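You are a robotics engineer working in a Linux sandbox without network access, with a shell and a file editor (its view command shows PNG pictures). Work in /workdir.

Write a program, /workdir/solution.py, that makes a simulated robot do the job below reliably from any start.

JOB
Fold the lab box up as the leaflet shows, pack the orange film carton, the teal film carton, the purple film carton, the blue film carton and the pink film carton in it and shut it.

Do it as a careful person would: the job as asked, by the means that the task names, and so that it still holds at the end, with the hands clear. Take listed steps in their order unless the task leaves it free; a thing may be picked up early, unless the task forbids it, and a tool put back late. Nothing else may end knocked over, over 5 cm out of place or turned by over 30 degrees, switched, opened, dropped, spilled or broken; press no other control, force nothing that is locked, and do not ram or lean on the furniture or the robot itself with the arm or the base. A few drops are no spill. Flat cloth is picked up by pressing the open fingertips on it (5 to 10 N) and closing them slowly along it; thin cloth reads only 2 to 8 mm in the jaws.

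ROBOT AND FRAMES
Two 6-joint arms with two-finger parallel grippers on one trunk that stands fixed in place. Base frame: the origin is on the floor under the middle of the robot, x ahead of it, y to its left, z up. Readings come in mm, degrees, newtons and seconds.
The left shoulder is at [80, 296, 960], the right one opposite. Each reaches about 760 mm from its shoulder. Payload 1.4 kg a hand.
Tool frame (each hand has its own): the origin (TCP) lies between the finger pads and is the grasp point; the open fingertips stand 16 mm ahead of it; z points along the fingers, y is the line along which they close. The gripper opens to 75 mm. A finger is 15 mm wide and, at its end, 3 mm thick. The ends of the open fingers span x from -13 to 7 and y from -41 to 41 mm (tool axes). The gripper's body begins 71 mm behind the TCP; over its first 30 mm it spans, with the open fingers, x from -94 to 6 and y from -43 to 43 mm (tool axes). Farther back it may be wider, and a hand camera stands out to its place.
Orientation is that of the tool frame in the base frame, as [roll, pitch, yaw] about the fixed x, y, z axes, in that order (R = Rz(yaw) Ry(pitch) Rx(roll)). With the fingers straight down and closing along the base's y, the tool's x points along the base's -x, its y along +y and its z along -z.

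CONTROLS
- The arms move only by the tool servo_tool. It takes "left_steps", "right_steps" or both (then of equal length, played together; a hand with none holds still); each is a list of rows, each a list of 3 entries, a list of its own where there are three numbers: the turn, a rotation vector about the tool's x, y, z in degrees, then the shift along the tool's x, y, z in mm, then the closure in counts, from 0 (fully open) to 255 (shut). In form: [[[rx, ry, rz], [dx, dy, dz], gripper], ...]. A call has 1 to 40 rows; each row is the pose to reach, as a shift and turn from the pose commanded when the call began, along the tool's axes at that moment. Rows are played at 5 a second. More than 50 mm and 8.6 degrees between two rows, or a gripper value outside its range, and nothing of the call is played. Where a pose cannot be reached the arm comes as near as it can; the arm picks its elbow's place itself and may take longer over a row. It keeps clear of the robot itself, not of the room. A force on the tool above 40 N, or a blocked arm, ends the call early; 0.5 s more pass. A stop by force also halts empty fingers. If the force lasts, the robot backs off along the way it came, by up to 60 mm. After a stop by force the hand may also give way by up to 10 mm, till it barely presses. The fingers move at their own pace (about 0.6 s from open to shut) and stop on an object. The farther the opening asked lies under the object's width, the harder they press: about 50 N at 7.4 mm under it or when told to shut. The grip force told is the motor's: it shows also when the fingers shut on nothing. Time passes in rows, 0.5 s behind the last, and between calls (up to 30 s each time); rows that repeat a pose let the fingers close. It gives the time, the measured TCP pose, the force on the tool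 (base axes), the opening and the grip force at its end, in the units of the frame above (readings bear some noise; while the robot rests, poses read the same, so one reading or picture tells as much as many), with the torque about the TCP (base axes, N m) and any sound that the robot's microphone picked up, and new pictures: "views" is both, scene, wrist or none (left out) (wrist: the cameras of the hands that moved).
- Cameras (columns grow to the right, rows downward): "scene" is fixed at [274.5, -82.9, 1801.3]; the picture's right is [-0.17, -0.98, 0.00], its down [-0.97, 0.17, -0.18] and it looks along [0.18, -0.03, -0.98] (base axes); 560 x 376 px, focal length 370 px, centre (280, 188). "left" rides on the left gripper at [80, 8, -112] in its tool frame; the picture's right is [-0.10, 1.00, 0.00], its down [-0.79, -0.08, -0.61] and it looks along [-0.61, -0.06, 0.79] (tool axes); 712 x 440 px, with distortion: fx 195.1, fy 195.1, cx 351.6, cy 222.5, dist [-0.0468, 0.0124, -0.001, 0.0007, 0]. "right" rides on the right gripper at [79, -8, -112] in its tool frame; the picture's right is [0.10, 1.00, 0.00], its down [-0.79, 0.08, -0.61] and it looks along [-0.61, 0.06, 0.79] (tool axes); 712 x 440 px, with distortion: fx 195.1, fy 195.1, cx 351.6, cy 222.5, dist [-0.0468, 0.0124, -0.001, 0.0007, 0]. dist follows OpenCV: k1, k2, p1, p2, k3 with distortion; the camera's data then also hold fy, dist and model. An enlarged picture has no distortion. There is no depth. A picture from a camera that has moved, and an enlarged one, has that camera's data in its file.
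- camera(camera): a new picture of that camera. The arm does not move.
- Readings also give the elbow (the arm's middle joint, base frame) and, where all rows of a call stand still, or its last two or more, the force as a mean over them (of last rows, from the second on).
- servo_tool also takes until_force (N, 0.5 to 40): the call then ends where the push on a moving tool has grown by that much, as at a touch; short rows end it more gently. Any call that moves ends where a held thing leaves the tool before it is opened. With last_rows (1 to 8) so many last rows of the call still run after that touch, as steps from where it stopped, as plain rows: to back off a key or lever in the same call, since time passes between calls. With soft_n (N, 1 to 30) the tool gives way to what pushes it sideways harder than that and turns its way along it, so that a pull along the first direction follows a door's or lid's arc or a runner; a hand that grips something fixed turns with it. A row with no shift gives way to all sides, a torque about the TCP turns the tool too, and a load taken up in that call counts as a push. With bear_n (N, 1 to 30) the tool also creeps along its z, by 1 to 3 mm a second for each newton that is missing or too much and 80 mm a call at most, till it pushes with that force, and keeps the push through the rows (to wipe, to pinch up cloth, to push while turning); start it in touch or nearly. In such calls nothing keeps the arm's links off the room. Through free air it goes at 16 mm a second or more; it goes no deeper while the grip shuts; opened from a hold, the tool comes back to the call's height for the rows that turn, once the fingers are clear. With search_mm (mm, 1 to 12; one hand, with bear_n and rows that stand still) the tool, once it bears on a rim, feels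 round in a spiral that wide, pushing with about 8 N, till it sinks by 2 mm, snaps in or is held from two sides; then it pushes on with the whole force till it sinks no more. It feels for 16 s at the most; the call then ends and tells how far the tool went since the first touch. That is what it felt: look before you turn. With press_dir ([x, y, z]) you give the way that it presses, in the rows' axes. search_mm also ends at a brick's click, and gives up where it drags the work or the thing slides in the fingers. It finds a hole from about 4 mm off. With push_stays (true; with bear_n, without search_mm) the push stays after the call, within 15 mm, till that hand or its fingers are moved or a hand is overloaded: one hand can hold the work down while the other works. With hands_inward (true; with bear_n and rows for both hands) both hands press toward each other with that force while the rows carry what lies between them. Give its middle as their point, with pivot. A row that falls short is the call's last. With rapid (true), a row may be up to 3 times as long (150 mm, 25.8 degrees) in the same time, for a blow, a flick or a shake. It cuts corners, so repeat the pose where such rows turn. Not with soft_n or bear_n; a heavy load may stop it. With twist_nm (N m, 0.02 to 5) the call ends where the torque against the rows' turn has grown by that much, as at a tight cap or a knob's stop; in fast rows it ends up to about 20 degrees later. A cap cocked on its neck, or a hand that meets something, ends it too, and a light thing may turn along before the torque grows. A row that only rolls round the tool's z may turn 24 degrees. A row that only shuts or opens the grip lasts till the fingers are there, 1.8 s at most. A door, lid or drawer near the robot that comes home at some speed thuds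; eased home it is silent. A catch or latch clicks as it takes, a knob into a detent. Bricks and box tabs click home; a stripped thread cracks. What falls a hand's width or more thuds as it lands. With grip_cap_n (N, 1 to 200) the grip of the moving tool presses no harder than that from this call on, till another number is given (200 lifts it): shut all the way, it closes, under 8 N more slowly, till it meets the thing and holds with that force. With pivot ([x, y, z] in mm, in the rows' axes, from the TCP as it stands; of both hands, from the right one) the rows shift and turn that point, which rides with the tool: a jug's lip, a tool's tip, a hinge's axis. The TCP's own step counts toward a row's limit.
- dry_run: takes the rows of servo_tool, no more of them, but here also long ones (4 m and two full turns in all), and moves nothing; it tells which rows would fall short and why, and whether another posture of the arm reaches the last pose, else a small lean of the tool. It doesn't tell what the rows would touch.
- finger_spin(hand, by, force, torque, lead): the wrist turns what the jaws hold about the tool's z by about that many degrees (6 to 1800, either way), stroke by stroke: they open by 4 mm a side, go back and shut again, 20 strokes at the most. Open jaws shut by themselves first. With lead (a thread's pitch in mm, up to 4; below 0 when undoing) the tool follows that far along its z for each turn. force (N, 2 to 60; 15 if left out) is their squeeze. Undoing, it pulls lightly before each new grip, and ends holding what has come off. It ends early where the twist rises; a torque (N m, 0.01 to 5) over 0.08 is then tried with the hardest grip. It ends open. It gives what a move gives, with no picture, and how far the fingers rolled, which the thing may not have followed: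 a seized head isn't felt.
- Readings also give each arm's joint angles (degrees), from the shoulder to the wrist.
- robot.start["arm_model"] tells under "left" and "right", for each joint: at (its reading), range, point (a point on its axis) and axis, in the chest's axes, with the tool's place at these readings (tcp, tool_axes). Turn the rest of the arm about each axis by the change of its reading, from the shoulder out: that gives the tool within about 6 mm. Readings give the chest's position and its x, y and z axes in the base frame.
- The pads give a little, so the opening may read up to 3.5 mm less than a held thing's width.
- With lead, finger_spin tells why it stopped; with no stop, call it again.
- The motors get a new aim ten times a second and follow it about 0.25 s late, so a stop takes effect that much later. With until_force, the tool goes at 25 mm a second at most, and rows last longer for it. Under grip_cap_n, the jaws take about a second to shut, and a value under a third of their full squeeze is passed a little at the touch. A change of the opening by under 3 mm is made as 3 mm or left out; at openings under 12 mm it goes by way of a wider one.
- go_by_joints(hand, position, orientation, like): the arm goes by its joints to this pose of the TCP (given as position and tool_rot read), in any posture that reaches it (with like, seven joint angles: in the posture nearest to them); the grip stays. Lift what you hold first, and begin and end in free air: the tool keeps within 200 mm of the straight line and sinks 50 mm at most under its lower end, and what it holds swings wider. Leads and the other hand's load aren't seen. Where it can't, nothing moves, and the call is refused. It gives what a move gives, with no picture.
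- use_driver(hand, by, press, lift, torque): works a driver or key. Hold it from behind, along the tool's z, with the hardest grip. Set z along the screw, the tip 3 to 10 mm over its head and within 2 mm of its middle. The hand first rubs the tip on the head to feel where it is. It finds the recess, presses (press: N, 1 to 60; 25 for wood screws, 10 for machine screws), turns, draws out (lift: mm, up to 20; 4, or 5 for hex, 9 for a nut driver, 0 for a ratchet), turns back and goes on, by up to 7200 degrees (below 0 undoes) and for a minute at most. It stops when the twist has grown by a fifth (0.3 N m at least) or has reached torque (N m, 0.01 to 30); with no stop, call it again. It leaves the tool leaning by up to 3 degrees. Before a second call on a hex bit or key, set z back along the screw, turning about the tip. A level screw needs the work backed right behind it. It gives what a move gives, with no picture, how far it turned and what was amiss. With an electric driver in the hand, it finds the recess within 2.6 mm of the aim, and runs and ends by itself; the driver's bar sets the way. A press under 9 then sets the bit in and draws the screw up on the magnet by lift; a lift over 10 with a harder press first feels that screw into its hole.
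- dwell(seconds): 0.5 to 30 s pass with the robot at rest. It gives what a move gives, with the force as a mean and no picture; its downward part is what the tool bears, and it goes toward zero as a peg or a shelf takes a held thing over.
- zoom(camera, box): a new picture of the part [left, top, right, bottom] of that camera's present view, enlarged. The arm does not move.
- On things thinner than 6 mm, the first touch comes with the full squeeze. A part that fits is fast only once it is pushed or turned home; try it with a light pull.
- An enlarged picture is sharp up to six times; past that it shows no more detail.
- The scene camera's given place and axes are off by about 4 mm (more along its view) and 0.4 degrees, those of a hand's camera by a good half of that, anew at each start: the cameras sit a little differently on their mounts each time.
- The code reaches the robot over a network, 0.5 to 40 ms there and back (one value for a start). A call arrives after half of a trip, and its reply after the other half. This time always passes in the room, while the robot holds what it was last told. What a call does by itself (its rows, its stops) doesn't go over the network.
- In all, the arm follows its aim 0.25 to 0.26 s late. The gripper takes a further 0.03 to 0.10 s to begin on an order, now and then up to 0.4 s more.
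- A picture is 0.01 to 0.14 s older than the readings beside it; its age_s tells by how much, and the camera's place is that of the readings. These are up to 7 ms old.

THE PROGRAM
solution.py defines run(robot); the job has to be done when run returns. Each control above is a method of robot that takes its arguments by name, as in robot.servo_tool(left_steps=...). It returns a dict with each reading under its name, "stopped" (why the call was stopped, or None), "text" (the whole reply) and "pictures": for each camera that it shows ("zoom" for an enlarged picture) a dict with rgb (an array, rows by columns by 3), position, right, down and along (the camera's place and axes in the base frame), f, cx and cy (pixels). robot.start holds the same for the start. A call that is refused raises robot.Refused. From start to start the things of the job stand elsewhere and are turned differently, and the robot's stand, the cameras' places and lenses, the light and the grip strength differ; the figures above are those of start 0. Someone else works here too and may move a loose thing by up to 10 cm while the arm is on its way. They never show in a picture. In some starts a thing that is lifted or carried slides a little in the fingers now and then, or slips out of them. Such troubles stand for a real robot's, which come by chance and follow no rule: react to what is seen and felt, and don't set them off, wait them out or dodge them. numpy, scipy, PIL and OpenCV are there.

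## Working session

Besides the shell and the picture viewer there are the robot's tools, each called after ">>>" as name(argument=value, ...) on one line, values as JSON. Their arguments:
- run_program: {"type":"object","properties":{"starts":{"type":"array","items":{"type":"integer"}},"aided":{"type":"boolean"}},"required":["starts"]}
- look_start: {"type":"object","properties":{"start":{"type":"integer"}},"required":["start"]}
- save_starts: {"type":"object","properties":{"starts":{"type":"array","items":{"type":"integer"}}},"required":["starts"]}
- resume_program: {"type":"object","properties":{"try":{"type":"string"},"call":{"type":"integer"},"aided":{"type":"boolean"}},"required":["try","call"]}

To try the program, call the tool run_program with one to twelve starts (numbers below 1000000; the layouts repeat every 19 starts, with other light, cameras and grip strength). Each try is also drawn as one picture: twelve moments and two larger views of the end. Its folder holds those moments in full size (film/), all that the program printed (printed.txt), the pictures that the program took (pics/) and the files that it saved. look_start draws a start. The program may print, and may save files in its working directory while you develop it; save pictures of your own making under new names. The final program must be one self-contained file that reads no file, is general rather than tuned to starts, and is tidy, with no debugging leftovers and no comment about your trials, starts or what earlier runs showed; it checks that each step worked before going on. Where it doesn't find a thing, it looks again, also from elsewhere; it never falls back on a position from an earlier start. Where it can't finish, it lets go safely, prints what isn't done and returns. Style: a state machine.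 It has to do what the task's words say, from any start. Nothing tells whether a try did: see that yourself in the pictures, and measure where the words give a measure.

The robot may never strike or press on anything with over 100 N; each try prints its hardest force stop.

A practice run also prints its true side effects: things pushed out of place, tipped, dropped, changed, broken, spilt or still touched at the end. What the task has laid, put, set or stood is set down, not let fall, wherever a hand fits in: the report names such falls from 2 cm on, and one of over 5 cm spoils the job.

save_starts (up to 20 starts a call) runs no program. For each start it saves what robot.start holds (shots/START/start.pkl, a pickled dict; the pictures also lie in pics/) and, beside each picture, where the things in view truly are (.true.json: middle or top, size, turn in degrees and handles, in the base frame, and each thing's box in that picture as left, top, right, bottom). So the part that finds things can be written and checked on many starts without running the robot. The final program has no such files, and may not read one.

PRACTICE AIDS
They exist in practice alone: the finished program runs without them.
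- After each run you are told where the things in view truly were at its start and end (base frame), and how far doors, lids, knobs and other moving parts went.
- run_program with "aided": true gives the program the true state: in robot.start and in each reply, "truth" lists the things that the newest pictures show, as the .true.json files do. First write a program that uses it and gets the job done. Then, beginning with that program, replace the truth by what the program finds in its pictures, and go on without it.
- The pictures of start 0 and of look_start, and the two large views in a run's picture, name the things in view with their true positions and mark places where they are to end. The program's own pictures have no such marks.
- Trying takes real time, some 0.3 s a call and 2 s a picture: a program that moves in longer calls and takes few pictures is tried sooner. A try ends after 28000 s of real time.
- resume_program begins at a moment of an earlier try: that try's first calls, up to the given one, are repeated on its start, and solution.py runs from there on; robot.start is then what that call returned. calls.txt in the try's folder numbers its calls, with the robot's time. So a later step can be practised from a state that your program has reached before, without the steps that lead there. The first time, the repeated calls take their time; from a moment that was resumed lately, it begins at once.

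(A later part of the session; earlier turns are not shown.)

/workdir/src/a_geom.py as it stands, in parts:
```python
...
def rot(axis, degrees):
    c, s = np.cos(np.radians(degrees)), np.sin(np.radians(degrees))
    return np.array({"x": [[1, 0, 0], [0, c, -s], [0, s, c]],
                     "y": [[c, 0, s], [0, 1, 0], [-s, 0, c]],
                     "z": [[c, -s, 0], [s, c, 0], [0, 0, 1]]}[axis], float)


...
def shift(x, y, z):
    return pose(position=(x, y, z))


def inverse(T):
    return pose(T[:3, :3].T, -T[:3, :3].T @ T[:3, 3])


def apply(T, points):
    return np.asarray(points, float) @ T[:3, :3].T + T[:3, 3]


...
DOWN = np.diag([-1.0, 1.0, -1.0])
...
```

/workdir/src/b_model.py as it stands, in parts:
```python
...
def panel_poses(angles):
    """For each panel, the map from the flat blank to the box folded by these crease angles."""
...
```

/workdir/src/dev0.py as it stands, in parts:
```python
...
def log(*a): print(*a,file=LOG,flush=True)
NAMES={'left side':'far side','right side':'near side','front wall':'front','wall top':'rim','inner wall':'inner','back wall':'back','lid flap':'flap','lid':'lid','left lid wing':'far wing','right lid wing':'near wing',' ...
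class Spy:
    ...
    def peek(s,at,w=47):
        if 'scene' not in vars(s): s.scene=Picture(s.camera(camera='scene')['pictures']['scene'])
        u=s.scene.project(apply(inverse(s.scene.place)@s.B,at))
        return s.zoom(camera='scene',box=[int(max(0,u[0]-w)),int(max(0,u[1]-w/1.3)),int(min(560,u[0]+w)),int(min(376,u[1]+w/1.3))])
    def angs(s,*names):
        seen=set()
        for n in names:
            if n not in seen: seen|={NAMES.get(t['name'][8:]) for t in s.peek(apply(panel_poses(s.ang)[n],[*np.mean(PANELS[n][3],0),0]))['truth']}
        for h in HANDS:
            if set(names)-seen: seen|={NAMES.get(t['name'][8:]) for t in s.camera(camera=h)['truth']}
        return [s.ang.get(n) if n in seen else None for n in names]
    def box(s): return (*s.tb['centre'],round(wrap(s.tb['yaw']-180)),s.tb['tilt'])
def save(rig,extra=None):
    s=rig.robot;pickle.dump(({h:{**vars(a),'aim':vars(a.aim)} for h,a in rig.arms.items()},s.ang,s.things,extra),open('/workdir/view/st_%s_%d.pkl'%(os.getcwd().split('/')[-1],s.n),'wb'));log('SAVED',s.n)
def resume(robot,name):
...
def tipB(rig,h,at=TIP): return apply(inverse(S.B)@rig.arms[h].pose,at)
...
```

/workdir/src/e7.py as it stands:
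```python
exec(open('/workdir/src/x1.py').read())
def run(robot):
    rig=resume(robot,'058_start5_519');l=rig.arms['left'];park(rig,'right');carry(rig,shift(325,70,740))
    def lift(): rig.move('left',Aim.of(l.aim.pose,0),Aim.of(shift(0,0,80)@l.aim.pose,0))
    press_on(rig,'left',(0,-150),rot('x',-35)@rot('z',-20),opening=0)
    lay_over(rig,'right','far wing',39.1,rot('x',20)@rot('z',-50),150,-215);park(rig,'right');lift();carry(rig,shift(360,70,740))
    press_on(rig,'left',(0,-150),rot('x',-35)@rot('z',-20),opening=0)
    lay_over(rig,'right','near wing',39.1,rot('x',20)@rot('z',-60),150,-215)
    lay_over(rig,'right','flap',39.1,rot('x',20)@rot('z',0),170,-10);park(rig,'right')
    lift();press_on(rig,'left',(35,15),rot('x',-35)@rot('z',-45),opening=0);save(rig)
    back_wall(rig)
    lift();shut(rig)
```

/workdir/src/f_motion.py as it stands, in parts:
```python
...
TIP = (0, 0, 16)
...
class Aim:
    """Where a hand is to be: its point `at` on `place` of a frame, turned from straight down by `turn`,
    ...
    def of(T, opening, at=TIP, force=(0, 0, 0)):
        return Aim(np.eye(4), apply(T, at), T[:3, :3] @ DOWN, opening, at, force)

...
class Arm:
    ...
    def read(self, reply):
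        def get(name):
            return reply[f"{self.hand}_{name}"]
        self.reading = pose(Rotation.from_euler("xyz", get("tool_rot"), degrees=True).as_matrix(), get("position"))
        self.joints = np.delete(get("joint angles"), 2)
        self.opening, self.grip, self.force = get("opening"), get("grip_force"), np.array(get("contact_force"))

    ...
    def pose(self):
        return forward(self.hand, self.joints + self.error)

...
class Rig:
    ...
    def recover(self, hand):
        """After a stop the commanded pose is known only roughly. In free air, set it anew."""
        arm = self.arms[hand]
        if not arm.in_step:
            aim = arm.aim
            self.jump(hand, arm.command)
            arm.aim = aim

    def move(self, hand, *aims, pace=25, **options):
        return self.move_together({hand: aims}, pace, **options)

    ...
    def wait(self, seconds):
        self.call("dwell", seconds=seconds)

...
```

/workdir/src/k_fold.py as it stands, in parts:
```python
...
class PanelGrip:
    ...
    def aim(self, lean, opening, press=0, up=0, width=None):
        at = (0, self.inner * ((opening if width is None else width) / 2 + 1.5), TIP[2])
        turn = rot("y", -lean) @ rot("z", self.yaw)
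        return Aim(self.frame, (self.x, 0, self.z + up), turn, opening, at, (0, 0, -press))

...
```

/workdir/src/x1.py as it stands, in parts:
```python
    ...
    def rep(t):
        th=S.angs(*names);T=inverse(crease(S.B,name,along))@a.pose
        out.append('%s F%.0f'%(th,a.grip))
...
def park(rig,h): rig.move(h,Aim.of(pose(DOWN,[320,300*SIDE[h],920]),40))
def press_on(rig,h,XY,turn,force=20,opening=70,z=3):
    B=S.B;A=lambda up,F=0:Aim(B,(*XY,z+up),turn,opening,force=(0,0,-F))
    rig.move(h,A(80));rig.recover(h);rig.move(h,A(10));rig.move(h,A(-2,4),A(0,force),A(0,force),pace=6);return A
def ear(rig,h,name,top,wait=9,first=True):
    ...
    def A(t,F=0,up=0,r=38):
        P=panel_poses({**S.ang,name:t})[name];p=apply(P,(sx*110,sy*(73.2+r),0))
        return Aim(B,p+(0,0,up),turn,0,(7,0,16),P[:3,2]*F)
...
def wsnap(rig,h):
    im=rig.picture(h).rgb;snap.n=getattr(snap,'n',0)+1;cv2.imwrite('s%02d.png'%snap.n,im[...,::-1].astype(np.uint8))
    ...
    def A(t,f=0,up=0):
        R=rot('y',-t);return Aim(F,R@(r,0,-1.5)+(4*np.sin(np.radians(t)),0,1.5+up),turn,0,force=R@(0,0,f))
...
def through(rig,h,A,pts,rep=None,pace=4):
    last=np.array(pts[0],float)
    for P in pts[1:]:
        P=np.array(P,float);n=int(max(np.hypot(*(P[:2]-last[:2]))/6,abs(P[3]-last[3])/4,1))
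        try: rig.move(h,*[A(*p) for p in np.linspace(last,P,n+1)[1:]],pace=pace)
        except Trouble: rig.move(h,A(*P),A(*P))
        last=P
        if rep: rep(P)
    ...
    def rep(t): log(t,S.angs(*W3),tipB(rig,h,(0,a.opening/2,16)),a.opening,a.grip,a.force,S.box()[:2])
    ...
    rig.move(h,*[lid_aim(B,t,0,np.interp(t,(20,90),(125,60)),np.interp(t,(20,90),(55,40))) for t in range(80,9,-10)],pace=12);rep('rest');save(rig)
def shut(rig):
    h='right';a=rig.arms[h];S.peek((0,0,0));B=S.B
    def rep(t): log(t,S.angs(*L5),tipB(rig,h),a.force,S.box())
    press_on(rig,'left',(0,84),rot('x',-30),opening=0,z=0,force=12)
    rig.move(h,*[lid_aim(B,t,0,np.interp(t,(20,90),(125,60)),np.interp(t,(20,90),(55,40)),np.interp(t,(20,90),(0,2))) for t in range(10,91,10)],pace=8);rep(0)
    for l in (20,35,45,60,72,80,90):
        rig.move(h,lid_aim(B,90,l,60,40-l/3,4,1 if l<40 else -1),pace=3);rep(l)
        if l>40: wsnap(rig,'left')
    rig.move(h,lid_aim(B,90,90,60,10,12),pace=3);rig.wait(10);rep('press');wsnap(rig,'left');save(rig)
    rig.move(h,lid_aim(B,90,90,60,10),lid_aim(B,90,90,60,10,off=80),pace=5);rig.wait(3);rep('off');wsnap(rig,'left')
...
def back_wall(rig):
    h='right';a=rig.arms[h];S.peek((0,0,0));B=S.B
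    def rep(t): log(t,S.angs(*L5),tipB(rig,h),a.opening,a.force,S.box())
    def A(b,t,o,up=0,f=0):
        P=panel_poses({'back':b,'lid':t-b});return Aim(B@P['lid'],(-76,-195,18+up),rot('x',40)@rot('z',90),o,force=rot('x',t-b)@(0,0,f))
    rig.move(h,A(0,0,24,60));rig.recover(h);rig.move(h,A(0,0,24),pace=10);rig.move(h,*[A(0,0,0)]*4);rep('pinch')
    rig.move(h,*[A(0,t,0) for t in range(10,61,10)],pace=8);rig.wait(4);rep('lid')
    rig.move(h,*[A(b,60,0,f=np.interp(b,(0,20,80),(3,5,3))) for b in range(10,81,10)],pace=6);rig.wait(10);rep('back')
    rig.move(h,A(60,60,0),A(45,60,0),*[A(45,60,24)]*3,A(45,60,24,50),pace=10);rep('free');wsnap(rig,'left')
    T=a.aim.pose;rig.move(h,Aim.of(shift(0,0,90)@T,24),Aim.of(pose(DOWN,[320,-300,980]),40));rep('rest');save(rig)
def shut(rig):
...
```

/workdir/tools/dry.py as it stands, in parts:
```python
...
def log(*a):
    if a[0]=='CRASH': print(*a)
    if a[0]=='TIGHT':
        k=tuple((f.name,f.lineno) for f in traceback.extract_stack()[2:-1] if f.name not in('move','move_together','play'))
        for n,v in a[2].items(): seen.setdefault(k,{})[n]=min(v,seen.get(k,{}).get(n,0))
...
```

```bash
cd /workdir && cat mk lg tools/dry.py tools/env.py tools/mont.py; ls view | head -80; ls runs | tail -5; ls runs/060*
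```

```text
#!/bin/bash
cd /workdir; cat src/[a-z]_*.py src/dev0.py src/dev1.py src/$1.py > solution.py
cat >> solution.py <<'E'
_run=run
def run(robot):
    import traceback
    try: _run(robot)
    except Exception as e: log('CRASH',repr(e)[:300],[(f.name,f.lineno) for f in traceback.extract_tb(e.__traceback__)][1:])
E
#!/bin/bash
cd /workdir; n=$(ls runs | tail -1 | cut -c1-3); for d in runs/${1:-$n}_*; do echo "== $d"; cat $d/log.txt; done
import os,sys,traceback;os.chdir('/tmp')
exec(open('/workdir/solution.py').read())
seen={}
def log(*a):
    if a[0]=='CRASH': print(*a)
    if a[0]=='TIGHT':
        k=tuple((f.name,f.lineno) for f in traceback.extract_stack()[2:-1] if f.name not in('move','move_together','play'))
        for n,v in a[2].items(): seen.setdefault(k,{})[n]=min(v,seen.get(k,{}).get(n,0))
def _play(self,rows,options):
    for h,(T,aim) in rows[-1].items():
        a=self.arms[h];a.command,a.aim=T,aim;a.joints=joints_for(h,aim.pose)[0]-a.error;a.opening=max(aim.opening,2)
Rig.call=lambda *a,**k:{'stopped':None,'text':''};Rig.recover=lambda *a:None;Rig.reply={'time_s':0}
Spy.peek=lambda *a,**k:None;Spy.angs=lambda s,*n:[s.ang.setdefault(k,0) for k in n]
snap=wsnap=save=lambda *a,**k:None
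class R: start={};Refused=Exception
run(R)
for k,v in seen.items(): print(k,v)
import os,glob;os.chdir('/tmp')
for f in sorted(glob.glob('/workdir/src/[a-z]_*.py'))+['/workdir/src/dev0.py','/workdir/src/dev1.py']: exec(open(f).read())
os.chdir('/workdir')
import sys
from PIL import Image, ImageDraw
def mont(files,out,cols=2,scale=1.0,label=True):
    ims=[Image.open(f).convert('RGB') for f in files]
    ims=[i.resize((int(i.width*scale),int(i.height*scale)),Image.LANCZOS) for i in ims]
    w=max(i.width for i in ims);h=max(i.height for i in ims)
    rows=(len(ims)+cols-1)//cols
    M=Image.new('RGB',(w*cols,h*rows))
    d=ImageDraw.Draw(M)
    for k,i in enumerate(ims):
        M.paste(i,((k%cols)*w,(k//cols)*h))
        if label: d.text(((k%cols)*w+3,(k//cols)*h+3),'/'.join(files[k].split('/')[-3:]),fill=(255,255,0))
    M.save(out)
if __name__=='__main__':
    mont(sys.argv[4:],sys.argv[1],int(sys.argv[2]),float(sys.argv[3]))
D.pkl
a.png
b.png
col.pkl
dry.pkl
layouts.pkl
m.png
m47.png
rect.png
st_033_start17_20.pkl
st_033_start17_57.pkl
st_033_start5_20.pkl
st_033_start5_75.pkl
st_033_start8_20.pkl
st_036_start17_20.pkl
st_036_start5_20.pkl
st_036_start8_20.pkl
st_037_start17_112.pkl
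st_037_start17_20.pkl
st_037_start5_120.pkl
st_037_start5_20.pkl
st_037_start5_212.pkl
st_037_start8_118.pkl
st_037_start8_20.pkl
st_037_start8_216.pkl
st_038_start17_152.pkl
st_038_start17_20.pkl
st_038_start17_89.pkl
st_038_start5_146.pkl
st_038_start5_20.pkl
st_038_start5_89.pkl
st_039_start5_157.pkl
st_039_start5_179.pkl
st_040_start5_213.pkl
st_042_start5_249.pkl
st_044_start5_272.pkl
st_044_start5_286.pkl
st_044_start5_311.pkl
st_046_start5_176.pkl
st_047_start5_194.pkl
st_047_start5_236.pkl
st_047_start5_268.pkl
st_047_start5_302.pkl
st_048_start5_336.pkl
st_049_start5_284.pkl
st_049_start5_303.pkl
st_049_start5_309.pkl
st_052_start5_362.pkl
st_055_start5_603.pkl
st_055_start5_626.pkl
st_058_start5_519.pkl
st_058_start5_541.pkl
st_059_start10_20.pkl
st_059_start2_20.pkl
st_059_start9_20.pkl
st_060_start5_590.pkl
st_060_start5_637.pkl
state_009_23.pkl
state_010_23.pkl
state_010_73.pkl
state_011_32.pkl
state_011_58.pkl
state_012_20.pkl
state_012_28.pkl
state_012_54.pkl
state_014_40.pkl
state_014_66.pkl
state_015_137.pkl
state_019_25.pkl
state_019_82.pkl
state_021_65.pkl
state_022_184.pkl
state_026_103.pkl
state_026_60.pkl
state_029_120.pkl
state_030_126.pkl
state_031_128.pkl
state_031_175.pkl
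058_start5
059_start10
059_start2
059_start9
060_start5
calls.txt
film
film.png
log.txt
pics
printed.txt
s01.png
s02.png
s03.png
s04.png
s05.png
s06.png
s07.png
s08.png
solution.py
```

View /workdir/start0/pics/000_scene.png

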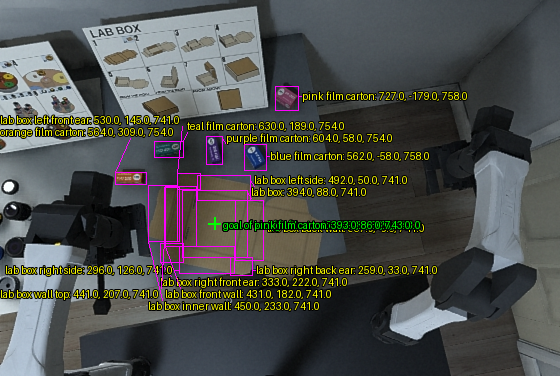

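```bash
cd /workdir && sed -i "s/^def log(\*a):$/def log(*a):\n    if not isinstance(a[0],str): return/" tools/dry.py && python3 - <<'E'
s=open('src/x1.py').read()
old=s[s.index("    rig.move(h,A(60,60,0),A(45,60,0)"):s.index("def shut(rig):",s.index("    rig.move(h,A(60,60,0),A(45,60,0)"))]
new="""    l=rig.arms['left'];rig.move(h,A(60,60,0),A(45,60,0),pace=10);wsnap(rig,'left')
    rig.move('left',Aim.of(l.aim.pose,0),Aim.of(shift(0,0,80)@l.aim.pose,0));park(rig,'left')
    rig.move(h,*[A(45,60,24)]*3,A(45,60,24,40),pace=10);rep('free')
    T=a.aim.pose;rig.move(h,Aim.of(shift(0,0,90)@T,24),Aim.of(pose(DOWN,[320,-300,980]),40));rep('rest');save(rig)
"""
open('src/x1.py','w').write(s.replace(old,new))
s=open('src/e7.py').read().replace("    lift();shut(rig)","    shut(rig)");open('src/e7.py','w').write(s)
E
./mk e7 && python3 tools/dry.py
```

```text
(('run', 632), ('back_wall', 180)) {'joint': -12}
```

```bash
cd /workdir && sed -i '180s/shift(0,0,90)@T/shift(0,0,30)@T/' src/x1.py && ./mk e7 && python3 tools/dry.py
```

```text
(no output)
```

>>> resume_program(try="058_start5", call=519, aided=true)

```text
start 5: the program ran to its end; ended at 1120 s after 162 calls; force stops 0; side effects: lab box back is still touched; picture: runs/061_start5/film.png
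truly, at the start (base frame, mm): lab box middle [328.0, 95.0, 741.0], turned 176.0 degrees; orange film carton middle [562.0, 38.0, 754.0], turned 94.0 degrees; lab box inside top [328.0, 93.0, 743.0], turned 176.0 degrees; teal film carton middle [519.0, -58.0, 754.0], turned 64.0 degrees; purple film carton middle [525.0, 155.0, 754.0], turned 114.0 degrees; blue film carton middle [514.0, -151.0, 758.0], turned -91.0 degrees; pink film carton middle [354.0, -290.0, 758.0], turned -5.0 degrees; lab box front wall middle [336.0, 196.0, 741.0], turned to -0.0 degrees (shut 90.0, open 0.0); lab box wall top middle [338.0, 223.0, 741.0], turned to -0.0 degrees (shut 90.0, open 0.0); lab box inner wall middle [340.0, 250.0, 741.0], turned to 0.0 degrees (shut 90.0, open 0.0); lab box left front ear middle [441.0, 190.0, 741.0], turned to -0.0 degrees (shut 90.0, open 0.0); lab box left side middle [434.0, 87.0, 741.0], turned to -0.0 degrees (shut 90.0, open 0.0); lab box right front ear middle [230.0, 205.0, 741.0], turned to -0.0 degrees (shut 90.0, open 0.0); lab box right side middle [223.0, 103.0, 741.0], turned to -0.0 degrees (shut 90.0, open 0.0); lab box lid flap middle [307.0, -191.0, 741.0], turned to 0.0 degrees (shut 90.0, open 0.0); lab box lid middle [314.0, -101.0, 741.0], turned to 0.0 degrees (shut 90.0, open 0.0)
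truly, at the end (base frame, mm): lab box middle [366.0, 69.0, 803.0], turned -179.0 degrees; orange film carton middle [562.0, 38.0, 754.0], turned 94.0 degrees; lab box inside top [366.0, 69.0, 806.0], turned -179.0 degrees; teal film carton middle [519.0, -58.0, 754.0], turned 64.0 degrees; purple film carton middle [525.0, 155.0, 754.0], turned 114.0 degrees; blue film carton middle [523.0, -149.0, 758.0], turned -84.0 degrees; lab box wall top middle [365.0, 151.0, 771.0], turned to 85.6 degrees (shut 90.0, open 0.0); lab box front wall middle [365.0, 133.0, 755.0], turned to 89.4 degrees (shut 90.0, open 0.0); lab box inner wall middle [365.0, 130.0, 761.0], turned to 93.5 degrees (shut 90.0, open 0.0); lab box back wall middle [367.0, 15.0, 888.0], turned to 12.4 degrees (shut 90.0, open 0.0); lab box right front ear middle [313.0, 131.0, 758.0], turned to 89.6 degrees (shut 90.0, open 0.0); lab box right back ear middle [310.0, 42.0, 883.0], turned to 74.2 degrees (shut 90.0, open 0.0); lab box left back ear middle [421.0, 46.0, 879.0], turned to 85.5 degrees (shut 90.0, open 0.0); lab box right side middle [284.0, 88.0, 817.0], turned to 89.0 degrees (shut 90.0, open 0.0); lab box lid middle [367.0, 12.0, 982.0], turned to 27.2 degrees (shut 90.0, open 0.0); lab box left side middle [448.0, 90.0, 817.0], turned to 89.5 degrees (shut 90.0, open 0.0)
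truly, parts that move: lab box front wall turns from 90 (shut) to 0 (open) degrees: -0 at the start, -0 to 90.1 on the way, 89.4 at the end; lab box wall top turns from 90 (shut) to 0 (open) degrees: -0 at the start, -0 to 92.3 on the way, 85.6 at the end; lab box inner wall turns from 90 (shut) to 0 (open) degrees: 0 at the start, 0 to 100.1 on the way, 93.5 at the end; lab box left front ear turns from 90 (shut) to 0 (open) degrees: -0 at the start, -0 to 89.7 on the way, 89.6 at the end; lab box left side turns from 90 (shut) to 0 (open) degrees: -0 at the start, -0 to 89.5 on the way, 89.5 at the end; lab box right front ear turns from 90 (shut) to 0 (open) degrees: -0 at the start, -0 to 89.6 on the way, 89.6 at the end; lab box right side turns from 90 (shut) to 0 (open) degrees: -0 at the start, -0 to 89.4 on the way, 89 at the end; lab box lid flap turns from 90 (shut) to 0 (open) degrees: 0 at the start, 0 to 172 on the way, 103.3 at the end
```

```bash
cd /workdir && ./lg
```

```text
== runs/061_start5
carried (327.0, 72.0, 742.0, 0, 0)
far wing [33.4] (328.0, 67.0, 742.0, 0, 0) [ 6.2 -0.2 -1.5] [38.6 -0.4  5.5]
far wing [59.7] (328.0, 67.0, 742.0, 0, 0) [ 7.8 -0.8 -0.2] [25.3  0.3 18.3]
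far wing [157.2] (328.0, 67.0, 742.0, 0, 0) [ 2.1 -0.2  4.5] [-28.4  -2.4   9.7]
  rest [94.0]
carried (363.0, 71.0, 742.0, 0, 0)
near wing [151.0] (365.0, 67.0, 742.0, 0, 0) [-6.   0.9  3.6] [-22.3   1.4  14.4]
  rest [90.2]
flap [172.0] (365.0, 67.0, 742.0, 0, 0) [ 1.  -0.9  5.3] [-23.9   0.4   2.8]
  rest [103.4]
SAVED 574
pinch [None, -0.4, 103.4, None, 90.3] [ -72.9 -197.5   18.5] 1.9 [ 0.5  0.6 -2.9] (365.0, 68.0, 742.0, 0, 0)
lid [None, 56.8, 103.4, None, 90.5] [ -78.9 -144.3   75.7] 1.9 [-2.4 -3.6  1.5] (365.0, 68.0, 741.0, 0, 0)
back [None, 18.9, 103.4, None, 90.6] [ -77.2 -125.7  112.9] 2.2 [-2.7 -6.9 -3.1] (363.0, 74.0, 744.0, -3, 2)
free [13.7, 25.4, 103.3, 94.0, 90.2] [ -77.7 -101.2  126.3] 24.1 [-2.6 -4.9 -1.5] (368.0, 73.0, 741.0, 0, 0)
rest [None, None, 103.3, None, 90.2] [ -47.6 -379.6  225.2] 40.0 [ 1.3 -0.1 -2. ] (368.0, 73.0, 741.0, 0, 0)
SAVED 606
[-105.   20.   55.    0.    1.    0.] [13.1, 37.8, None, None, 90.1] [  -2.  -111.3   28.5] [-2.3 -2.6  1.5] (368.0, 81.0, 756.0, 3, 9)
[-82.  30.  55.   0.   3.   0.] [13.4, 35.2, None, None, None] [  7.3 -85.1  35.7] [ 0.2 -1.3 -1.8] (363.0, 79.0, 767.0, 0, 18)
[-79.  30.  55.  30.   3.   0.] [13.1, None, None, None, None] [  3.9 -77.2  34.1] [ 1.1 -1.1 -2.6] (364.0, 76.0, 782.0, 0, 31)
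[-79.  32.  45.  50.   3.   1.] [13.1, None, None, None, None] [  2.4 -75.1  34.4] [ 0.  -0.2 -3.3] (365.0, 77.0, 795.0, 1, 44)
[-79.  34.  30.  70.   3.   2.] [13.1, None, None, None, None] [  2.7 -80.8  37.6] [-5.4 -3.2  1.3] (366.0, 85.0, 809.0, 1, 63)
[-79.  36.  20.  74.   3.   3.] [12.9, None, None, None, None] [  2.6 -83.2  37.1] [-4.7 -3.4  1.7] (367.0, 92.0, 814.0, 1, 73)
[-79.  36.  11.  74.   3.   8.] [12.8, None, None, None, None] [ -0.5 -89.4  21.2] [-4.  -3.9  0.6] (366.0, 95.0, 816.0, 1, 77)
SAVED 672
off [12.4, 27.2, None, None, None] [   1.9 -121.    87.6] [ 3.9  3.2 -0.4] (366.0, 69.0, 803.0, 1, 55)
```

```bash
cd /workdir && ls runs/061_start5 runs/061_start5/film && python3 tools/mont.py view/m.png 3 0.6 runs/061_start5/s0[1-9].png
```

```text
runs/061_start5:
calls.txt
film
film.png
log.txt
pics
printed.txt
s01.png
s02.png
s03.png
s04.png
s05.png
s06.png
s07.png
s08.png
s09.png
s10.png
s11.png
solution.py

runs/061_start5/film:
00_637s.png
01_672s.png
02_709s.png
03_747s.png
04_794s.png
05_837s.png
06_883s.png
07_918s.png
08_967s.png
09_1024s.png
10_1080s.png
11_1120s.png
```

View /workdir/view/m.png

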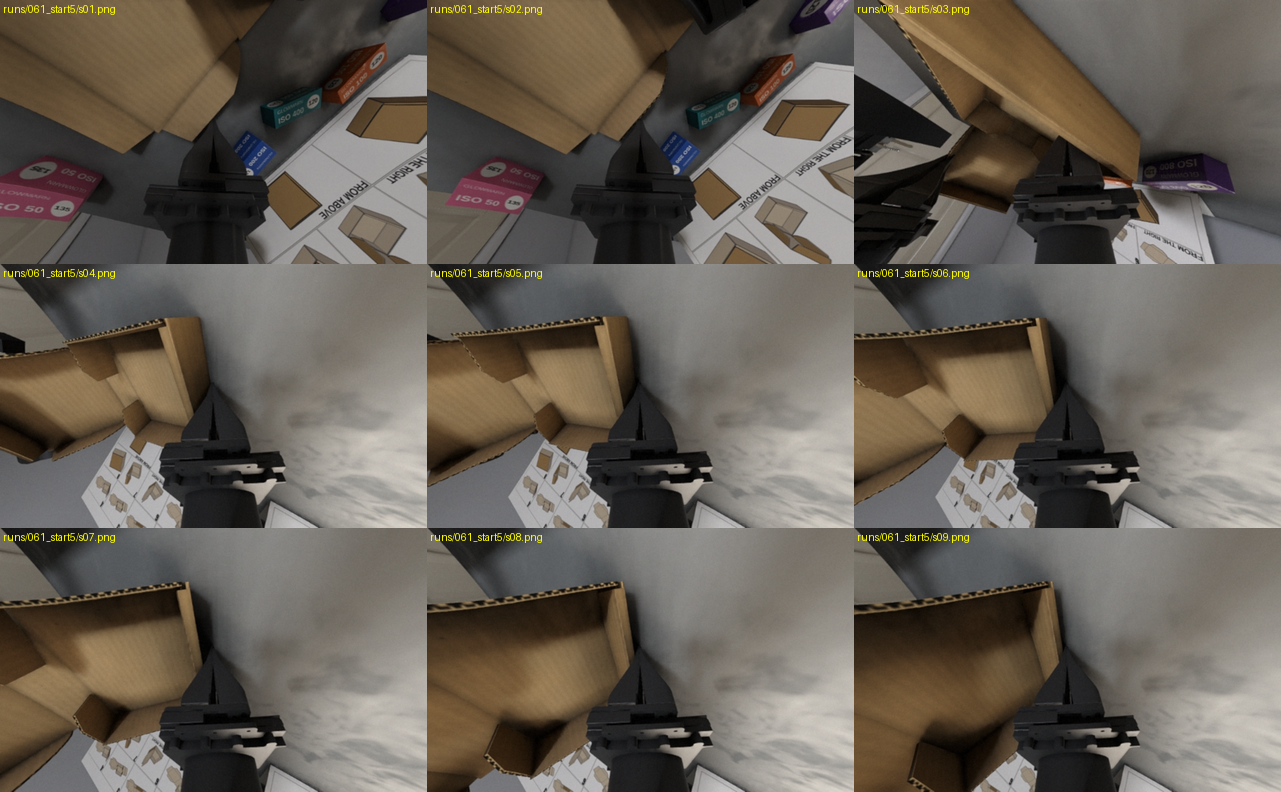

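View /workdir/runs/061_start5/film.png

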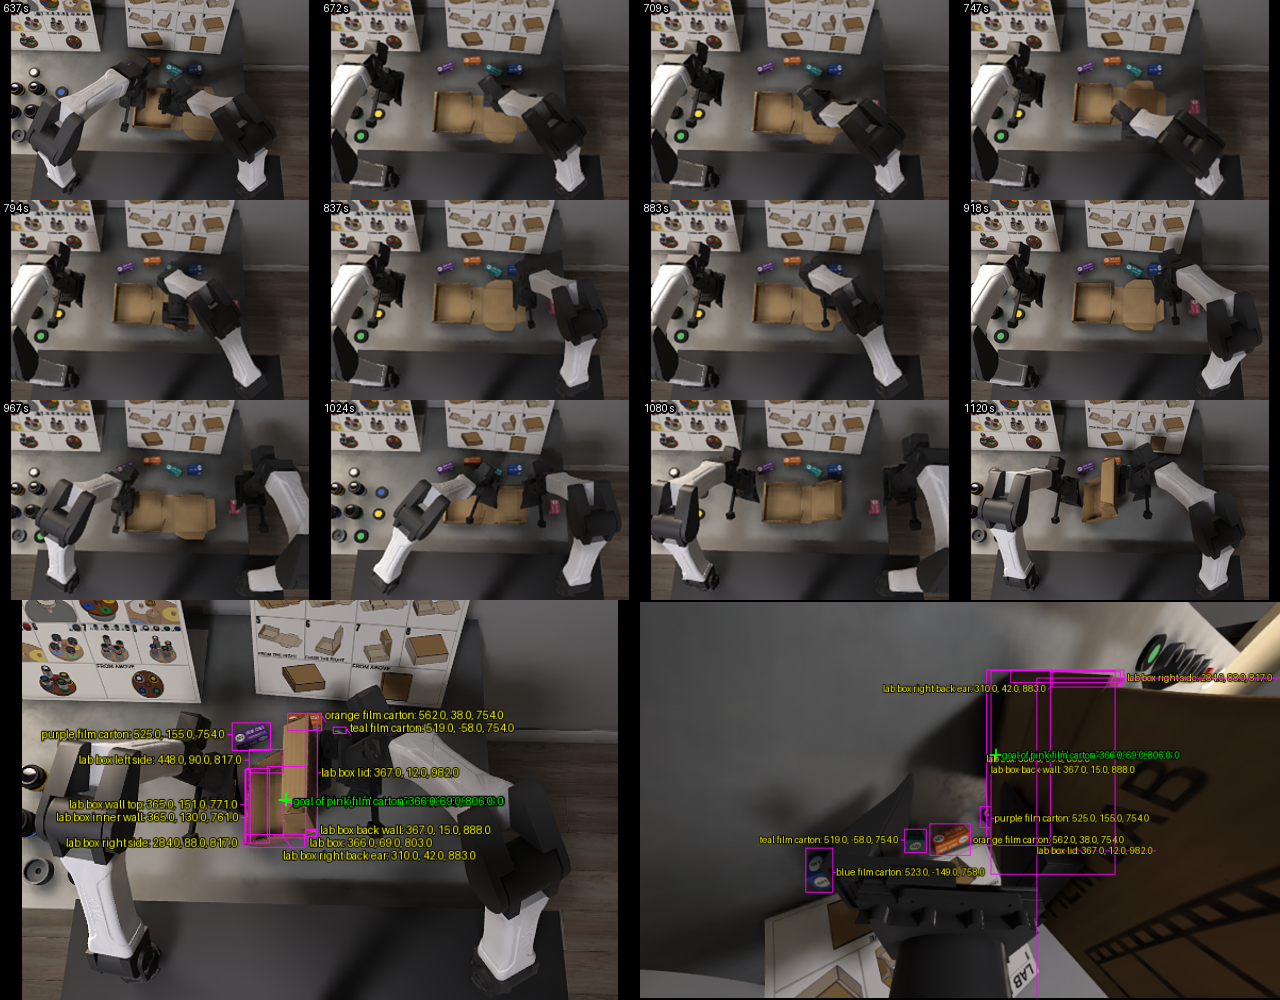

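```bash
cd /workdir && python3 -c "
import pickle
for n in ('047_start5_236','058_start5_519','061_start5_574'): print(pickle.load(open('view/st_%s.pkl'%n,'rb'))[1])"
cat > src/e8.py <<'E'
exec(open('/workdir/src/x1.py').read())
def run(robot):
    rig=resume(robot,'061_start5_574');l=rig.arms['left'];h='right';a=rig.arms[h]
    def lift(): rig.move('left',Aim.of(l.aim.pose,0),Aim.of(shift(0,0,80)@l.aim.pose,0))
    lift();press_on(rig,'left',(0,-25),rot('x',-38)@rot('z',-20),opening=0,force=25);S.peek((0,0,0));B=S.B
    def rep(t): log(t,S.angs('back','lid','near back ear','far back ear'),tipB(rig,h,(0,-a.opening/2,16)),a.force,S.box())
    def A(Y,z,lean,o,fy,fz): return Aim(B,(0,Y,z),rot('x',lean),o,(0,o/2,16),(0,fy,-fz))
    rig.move(h,A(-290,60,55,0,0,0),A(-290,2,55,0,0,0))
    T=a.aim.pose;rig.move(h,A(-290,90,40,0,0,0))
    def W(b,t,o,up=0,f=0):
        P=panel_poses({'back':b,'lid':t-b});return Aim(B@P['lid'],(-76,-195,18+up),rot('x',40)@rot('z',90),o,force=rot('x',t-b)@(0,0,f))
    rig.move(h,W(0,0,24,60));rig.recover(h);rig.move(h,W(0,0,24),pace=10);rig.move(h,*[W(0,0,0)]*4)
    rig.move(h,*[W(0,t,0) for t in range(10,51,10)],pace=8);rig.wait(4);rep('lid')
    rig.move(h,W(0,35,0),W(0,20,0),*[W(0,20,24)]*3,W(0,20,24,50),pace=10);rep('free')
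    rig.move(h,A(-300,130,45,0,0,0),A(-300,15,55,0,0,0),A(-200,6,55,0,0,0))
    through(rig,h,A,[(-200,6,55,0,0,0),(-140,1,55,0,0,1),(-120,1,55,0,2,1),(-112,5,55,0,2,-2),(-111,14,55,0,3,-6),(-104,28,55,0,5,-5),(-92,36,55,0,6,-3),(-79,40,55,0,6,0)],rep,pace=5)
    rig.wait(10);rep('held');wsnap(rig,'left');save(rig)
    rig.move('left',Aim.of(l.aim.pose,0),Aim.of(shift(0,50,70)@l.aim.pose,0))
    L=lambda Y,z:Aim(B,(0,Y,z),rot('x',-35),0)
    rig.move('left',L(100,80),L(100,38),L(82,38));rep('backstop')
    through(rig,h,A,[(-79,40,55,0,4,0),(-79,36,55,0,3,0)],rep,pace=5);wsnap(rig,'left');save(rig)
E
./mk e8 && python3 tools/dry.py
```

```text
{'front': -0.0, 'rim': 0.0, 'inner': 0.0, 'far front ear': 85.3, 'far side': 84.6, 'near front ear': 77.6, 'near side': 87.2, 'flap': 0.0, 'lid': -0.0, 'near wing': 0.1, 'back': 0.0, 'near back ear': 73.7, 'far back ear': 85.7, 'far wing': 1.3}
{'front': 89.5, 'rim': 80.2, 'inner': 98.8, 'far front ear': 89.6, 'far side': 88.9, 'near front ear': 89.6, 'near side': 89.3, 'flap': 43.2, 'lid': 0.0, 'near wing': 37.9, 'back': -0.0, 'near back ear': 73.2, 'far back ear': 85.2, 'far wing': 30.4}
{'front': 89.4, 'rim': 90.7, 'inner': 88.5, 'far front ear': 89.6, 'far side': 89.2, 'near front ear': 89.6, 'near side': 89.2, 'flap': 103.4, 'lid': 0.0, 'near wing': 90.2, 'back': -0.6, 'near back ear': 73.1, 'far back ear': 85.0, 'far wing': 94.0}
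(('run', 629),) {'low': -10}
(('run', 636),) {'low': -6}
(('run', 637), ('through', 72)) {'low': -11}
```

```bash
cd /workdir && python3 - <<'E'
s=open('src/e8.py').read()
s=s.replace("""    rig.move(h,A(-290,60,55,0,0,0),A(-290,2,55,0,0,0))
    T=a.aim.pose;rig.move(h,A(-290,90,40,0,0,0))
""","")
s=s.replace("    lift();press_on(rig,'left',(0,-25)","    rig.move(h,Aim(S.B,(-100,-130,110),rot('x',15)@rot('z',-65),0));ear(rig,h,'near back ear',146);park(rig,h)\n    lift();press_on(rig,'left',(0,-25)").replace(',55,',',50,')
open('src/e8.py','w').write(s)
E
./mk e8 && python3 tools/dry.py
```

```text
(('run', 636), ('through', 72)) {'low': -2}
```

>>> resume_program(try="061_start5", call=574, aided=true)

```text
start 5: the program ran to its end; ended at 1121 s after 69 calls; force stops 1, the hardest at 40 N; side effects: lab box lid is still touched; picture: runs/062_start5/film.png
truly, at the start (base frame, mm): lab box middle [328.0, 95.0, 741.0], turned 176.0 degrees; orange film carton middle [562.0, 38.0, 754.0], turned 94.0 degrees; lab box inside top [328.0, 93.0, 743.0], turned 176.0 degrees; teal film carton middle [519.0, -58.0, 754.0], turned 64.0 degrees; purple film carton middle [525.0, 155.0, 754.0], turned 114.0 degrees; blue film carton middle [514.0, -151.0, 758.0], turned -91.0 degrees; pink film carton middle [354.0, -290.0, 758.0], turned -5.0 degrees; lab box front wall middle [336.0, 196.0, 741.0], turned to -0.0 degrees (shut 90.0, open 0.0); lab box wall top middle [338.0, 223.0, 741.0], turned to -0.0 degrees (shut 90.0, open 0.0); lab box inner wall middle [340.0, 250.0, 741.0], turned to 0.0 degrees (shut 90.0, open 0.0); lab box left front ear middle [441.0, 190.0, 741.0], turned to -0.0 degrees (shut 90.0, open 0.0); lab box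 left side middle [434.0, 87.0, 741.0], turned to -0.0 degrees (shut 90.0, open 0.0); lab box right front ear middle [230.0, 205.0, 741.0], turned to -0.0 degrees (shut 90.0, open 0.0); lab box right side middle [223.0, 103.0, 741.0], turned to -0.0 degrees (shut 90.0, open 0.0); lab box lid flap middle [307.0, -191.0, 741.0], turned to 0.0 degrees (shut 90.0, open 0.0); lab box lid middle [314.0, -101.0, 741.0], turned to 0.0 degrees (shut 90.0, open 0.0)
truly, at the end (base frame, mm): lab box middle [357.0, 158.0, 744.0], turned -176.0 degrees; orange film carton middle [562.0, 38.0, 754.0], turned 94.0 degrees; lab box inside top [357.0, 157.0, 745.0], turned -176.0 degrees; teal film carton middle [519.0, -58.0, 754.0], turned 64.0 degrees; purple film carton middle [525.0, 155.0, 754.0], turned 114.0 degrees; blue film carton middle [523.0, -149.0, 758.0], turned -84.0 degrees; lab box lid middle [370.0, -6.0, 818.0], turned to 35.8 degrees (shut 90.0, open 0.0); lab box left side middle [439.0, 165.0, 768.0], turned to 89.5 degrees (shut 90.0, open 0.0); lab box right lid wing middle [292.0, 1.0, 831.0], turned to 89.9 degrees (shut 90.0, open 0.0); lab box inner wall middle [352.0, 228.0, 766.0], turned to 86.6 degrees (shut 90.0, open 0.0); lab box wall top middle [352.0, 233.0, 789.0], turned to 92.5 degrees (shut 90.0, open 0.0); lab box lid flap middle [372.0, -30.0, 883.0], turned to 103.5 degrees (shut 90.0, open 0.0); lab box front wall middle [351.0, 236.0, 766.0], turned to 89.4 degrees (shut 90.0, open 0.0); lab box left back ear middle [418.0, 88.0, 770.0], turned to 84.8 degrees (shut 90.0, open 0.0); lab box left lid wing middle [445.0, 13.0, 831.0], turned to 93.9 degrees (shut 90.0, open 0.0); lab box right side middle [276.0, 153.0, 768.0], turned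 to 89.5 degrees (shut 90.0, open 0.0)
truly, parts that move: lab box front wall turns from 90 (shut) to 0 (open) degrees: -0 at the start, -0 to 90.1 on the way, 89.4 at the end; lab box wall top turns from 90 (shut) to 0 (open) degrees: -0 at the start, -0 to 92.5 on the way, 92.5 at the end; lab box inner wall turns from 90 (shut) to 0 (open) degrees: 0 at the start, 0 to 100.1 on the way, 86.6 at the end; lab box left front ear turns from 90 (shut) to 0 (open) degrees: -0 at the start, -0 to 89.7 on the way, 89.6 at the end; lab box left side turns from 90 (shut) to 0 (open) degrees: -0 at the start, -0 to 89.6 on the way, 89.5 at the end; lab box right front ear turns from 90 (shut) to 0 (open) degrees: -0 at the start, -0 to 89.6 on the way, 89.6 at the end; lab box right side turns from 90 (shut) to 0 (open) degrees: -0 at the start, -0 to 89.6 on the way, 89.5 at the end; lab box lid flap turns from 90 (shut) to 0 (open) degrees: 0 at the start, 0 to 172 on the way, 103.5 at the end
```

```bash
cd /workdir && ./lg
```

```text
== runs/062_start5
near back ear 146 [157.1, 89.4] (365.0, 67.0, 742.0, 0, 0) [ 2.1  1.2 -0.3]
  rest [93.6, 89.5] (365.0, 68.0, 742.0, 0, 0)
lid [3.2, 46.0, 93.5, None] [ -76.  -156.    69.8] [-2.  -4.2  2. ] (368.0, 64.0, 741.0, 0, 0)
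free [0.0, None, 93.5, None] [ -61.9 -165.8   90.4] [ 0.7 -0.3 -2.4] (368.0, 64.0, 741.0, 0, 0)
TIGHT 608 {'low': -2}
[-140.    1.   50.    0.    0.    1.] [None, 50.1, 93.5, None] [  -7.7 -164.3   34.6] [ -4.5 -21.7  18.4] (367.0, 76.0, 741.0, 3, 0)
TIGHT 613 {'low': -2}
[-120.    1.   50.    0.    2.    1.] [None, 51.1, 93.4, None] [  -2.7 -161.6   36.1] [ -3.2 -25.8  19.7] (366.0, 87.0, 741.0, 5, 0)
TEXT 618 stopped in row 2 (right hand): the force on the tool passed its limit at 40 N (the readings are from after the stop); the commanded pose is now the measured one
[-112.    5.   50.    0.    2.   -2.] [8.9, 51.6, 93.3, 84.9] [  -9.8 -135.1   17.6] [ 0.5 -2.8  1.3] (364.0, 93.0, 741.0, 5, 0)
[-111.   14.   50.    0.    3.   -6.] [17.8, 46.4, 93.3, 84.9] [  -9.4 -132.5   29. ] [ 1.9 -0.5 -4.8] (364.0, 95.0, 742.0, 5, 0)
[-104.   28.   50.    0.    5.   -5.] [33.2, 46.8, 93.3, 84.9] [  -3.7 -123.8   51. ] [ 1.3 -1.9 -3.4] (364.0, 98.0, 741.0, 5, 0)
[-92.  36.  50.   0.   6.  -3.] [31.0, 50.7, 93.2, 84.9] [  -6.6 -125.2   58.5] [ 0.5 -2.  -3.2] (363.0, 114.0, 741.0, 5, 0)
[-79.  40.  50.   0.   6.   0.] [27.5, 48.3, 93.1, 84.8] [  -8.1 -130.4   56.6] [-0.8 -1.9 -3. ] (362.0, 130.0, 741.0, 4, 0)
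held [26.0, 44.2, 93.1, 84.8] [  -6.8 -135.    56.1] [ 0.  -0.7 -1.9] (361.0, 135.0, 742.0, 4, 0)
SAVED 631
backstop [16.4, 36.0, None, 84.8] [  -7.9 -155.6   57. ] [ 0.3 -1.3 -3.1] (358.0, 158.0, 745.0, 5, 3)
[-79.  36.  50.   0.   3.   0.] [None, 35.8, None, 84.8] [  -4.1 -164.3   50.8] [-0.4 -0.6  2.2] (357.0, 158.0, 744.0, 4, 2)
SAVED 643
```

```bash
cd /workdir && tail -45 runs/062_start5/calls.txt | cut -c1-150 | head -30; ls runs/062_start5/pics | grep png | tr '\n' ' '
```

```text
599 1081.8 s camera
600 1081.8 s camera
601 1085.4 s servo_tool
602 1085.4 s zoom
603 1085.5 s zoom
604 1085.5 s zoom
605 1085.5 s camera
606 1085.5 s camera
607 1090.9 s servo_tool
608 1095.6 s servo_tool
609 1095.6 s zoom
610 1095.6 s zoom
611 1095.7 s camera
612 1095.7 s camera
613 1097.5 s servo_tool
614 1097.5 s zoom
615 1097.5 s zoom
616 1097.5 s camera
617 1097.6 s camera
618 1099.0 s servo_tool
619 1100.2 s servo_tool
620 1100.2 s zoom
621 1101.1 s servo_tool
622 1101.2 s zoom
623 1102.5 s servo_tool
624 1102.5 s zoom
625 1103.9 s servo_tool
626 1103.9 s zoom
627 1105.2 s servo_tool
628 1105.3 s zoom
641_scene.png 642_zoom.png 644_zoom.png 648_zoom.png 650_zoom.png 656_zoom.png 662_zoom.png 663_zoom.png 664_left.png 665_right.png 667_zoom.png 668_zoom.png 669_zoom.png 670_left.png 671_right.png 675_zoom.png 676_zoom.png 677_left.png 678_right.png 680_zoom.png 681_zoom.png 682_left.png 683_right.png 686_zoom.png 688_zoom.png 690_zoom.png 692_zoom.png 694_zoom.png 696_zoom.png 697_left.png 700_zoom.png 701_zoom.png 702_left.png 703_right.png 705_zoom.png 706_zoom.png 707_left.png 708_right.png 709_left.png 
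```

```bash
cd /workdir && python3 tools/mont.py view/m.png 2 0.7 runs/062_start5/pics/{670_left,677_left,678_right,675_zoom}.png
```

```text
(no output)
```

View /workdir/view/m.png

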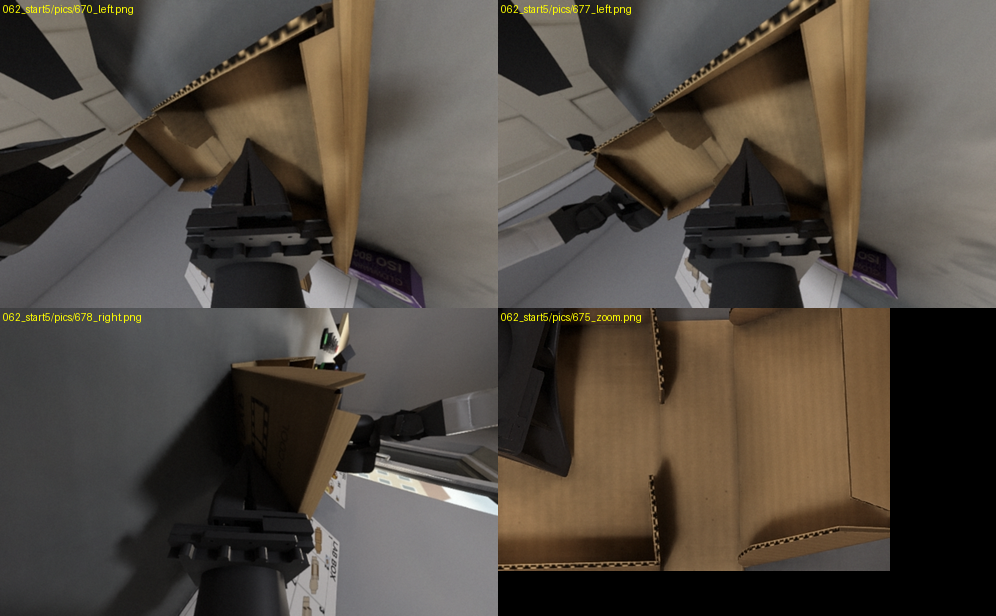

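```bash
cd /workdir && cat > src/e8.py <<'E'
exec(open('/workdir/src/x1.py').read())
def run(robot):
    rig=resume(robot,'061_start5_574');l=rig.arms['left'];h='right';a=rig.arms[h]
    def lift(): rig.move('left',Aim.of(l.aim.pose,0),Aim.of(shift(0,0,80)@l.aim.pose,0))
    rig.move(h,Aim(S.B,(-100,-130,110),rot('x',15)@rot('z',-65),0));ear(rig,h,'near back ear',146);ear(rig,h,'far back ear',140);park(rig,h)
    lift();press_on(rig,'left',(25,-5),rot('x',-38)@rot('z',-40),opening=0,force=25);S.peek((0,0,0));B=S.B;save(rig)
    def rep(t): log(t,S.angs('back','lid'),tipB(rig,h),a.force,S.box())
    def W(b,t,o,up=0,f=0):
        P=panel_poses({'back':b,'lid':t-b});return Aim(B@P['lid'],(-76,-185,15+up),rot('x',40)@rot('z',90),o,force=rot('x',t-b)@(0,0,f))
    rig.move(h,W(0,0,24,60));rig.recover(h);rig.move(h,W(0,0,24),pace=10);rig.move(h,*[W(0,0,0)]*4)
    rig.move(h,*[W(0,t,0) for t in range(10,71,10)],pace=8);rig.wait(4);rep('lid')
    for b in range(15,91,15):
        rig.move(h,W(b,70,0,f=5),pace=5);rep((b,apply(inverse(B)@a.aim.pose,TIP)))
    rig.wait(10);rep('held');wsnap(rig,'left');save(rig)
E
./mk e8 && python3 tools/dry.py
```

```text
(('run', 634),) {'gap': -39, 'joint': -10}
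```

>>> resume_program(try="061_start5", call=574, aided=true)

```text
start 5: the program ran to its end; ended at 1102 s after 33 calls; force stops 0; side effects: lab box is still touched; lab box right dust is still touched; picture: runs/063_start5/film.png
truly, at the start (base frame, mm): lab box middle [328.0, 95.0, 741.0], turned 176.0 degrees; orange film carton middle [562.0, 38.0, 754.0], turned 94.0 degrees; lab box inside top [328.0, 93.0, 743.0], turned 176.0 degrees; teal film carton middle [519.0, -58.0, 754.0], turned 64.0 degrees; purple film carton middle [525.0, 155.0, 754.0], turned 114.0 degrees; blue film carton middle [514.0, -151.0, 758.0], turned -91.0 degrees; pink film carton middle [354.0, -290.0, 758.0], turned -5.0 degrees; lab box front wall middle [336.0, 196.0, 741.0], turned to -0.0 degrees (shut 90.0, open 0.0); lab box wall top middle [338.0, 223.0, 741.0], turned to -0.0 degrees (shut 90.0, open 0.0); lab box inner wall middle [340.0, 250.0, 741.0], turned to 0.0 degrees (shut 90.0, open 0.0); lab box left front ear middle [441.0, 190.0, 741.0], turned to -0.0 degrees (shut 90.0, open 0.0); lab box left side middle [434.0, 87.0, 741.0], turned to -0.0 degrees (shut 90.0, open 0.0); lab box right front ear middle [230.0, 205.0, 741.0], turned to -0.0 degrees (shut 90.0, open 0.0); lab box right side middle [223.0, 103.0, 741.0], turned to -0.0 degrees (shut 90.0, open 0.0); lab box lid flap middle [307.0, -191.0, 741.0], turned to 0.0 degrees (shut 90.0, open 0.0); lab box lid middle [314.0, -101.0, 741.0], turned to 0.0 degrees (shut 90.0, open 0.0)
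truly, at the end (base frame, mm): lab box middle [368.0, 65.0, 741.0], turned -180.0 degrees; orange film carton middle [562.0, 38.0, 754.0], turned 94.0 degrees; lab box inside top [368.0, 63.0, 743.0], turned -180.0 degrees; teal film carton middle [519.0, -58.0, 754.0], turned 64.0 degrees; purple film carton middle [525.0, 155.0, 754.0], turned 114.0 degrees; blue film carton middle [523.0, -149.0, 758.0], turned -84.0 degrees; pink film carton middle [358.0, -312.0, 758.0], turned 3.0 degrees; lab box right lid wing middle [292.0, -69.0, 820.0], turned to 91.0 degrees (shut 90.0, open 0.0); lab box inner wall middle [368.0, 135.0, 766.0], turned to 86.5 degrees (shut 90.0, open 0.0); lab box front wall middle [368.0, 142.0, 766.0], turned to 89.4 degrees (shut 90.0, open 0.0); lab box wall top middle [368.0, 139.0, 789.0], turned to 92.6 degrees (shut 90.0, open 0.0); lab box left side middle [449.0, 65.0, 766.0], turned to 89.6 degrees (shut 90.0, open 0.0); lab box lid middle [368.0, -85.0, 811.0], turned to 66.2 degrees (shut 90.0, open 0.0); lab box right back ear middle [313.0, -6.0, 766.0], turned to 94.6 degrees (shut 90.0, open 0.0); lab box right side middle [286.0, 65.0, 766.0], turned to 89.6 degrees (shut 90.0, open 0.0); lab box left back ear middle [423.0, -5.0, 766.0], turned to 96.8 degrees (shut 90.0, open 0.0)
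truly, parts that move: lab box front wall turns from 90 (shut) to 0 (open) degrees: -0 at the start, -0 to 89.5 on the way, 89.4 at the end; lab box wall top turns from 90 (shut) to 0 (open) degrees: -0 at the start, -0 to 92.6 on the way, 92.6 at the end; lab box inner wall turns from 90 (shut) to 0 (open) degrees: 0 at the start, 0 to 88.5 on the way, 86.5 at the end; lab box left front ear turns from 90 (shut) to 0 (open) degrees: -0 at the start, -0 to -0 on the way, -0 at the end; lab box left side turns from 90 (shut) to 0 (open) degrees: -0 at the start, -0 to 89.6 on the way, 89.6 at the end; lab box right front ear turns from 90 (shut) to 0 (open) degrees: -0 at the start, -0 to 89.6 on the way, 89.6 at the end; lab box right side turns from 90 (shut) to 0 (open) degrees: -0 at the start, -0 to 89.6 on the way, 89.6 at the end; lab box lid flap turns from 90 (shut) to 0 (open) degrees: 0 at the start, 0 to 103.4 on the way, 103.3 at the end
```

```bash
cd /workdir && ./lg
```

```text
== runs/063_start5
near back ear 146 [158.9, 89.4] (365.0, 67.0, 742.0, 0, 0) [ 2.5  1.5 -0.3]
  rest [94.6, 89.5] (365.0, 68.0, 742.0, 0, 0)
far back ear 140 [162.1, 89.5] (366.0, 68.0, 741.0, 0, 0) [-6.  -3.8  1.7]
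  rest [96.9, 89.5] (366.0, 68.0, 741.0, 0, 0)
SAVED 598
lid [None, 66.2] [ -78.7 -131.    68.3] [-3.2 -5.2  1.3] (368.0, 65.0, 741.0, 0, 0)
TIGHT 607 {'gap': -3}
TEXT 607 right hand out of reach, approached as far as the arm can: row 1 (row 1: the arm would meet the other arm; short by 10.0 mm and 1.0 degrees)
CRASH Trouble('a pose was out of reach') [('run', 634), ('move', 393), ('move_together', 412), ('play', 620), ('play', 430)]
```

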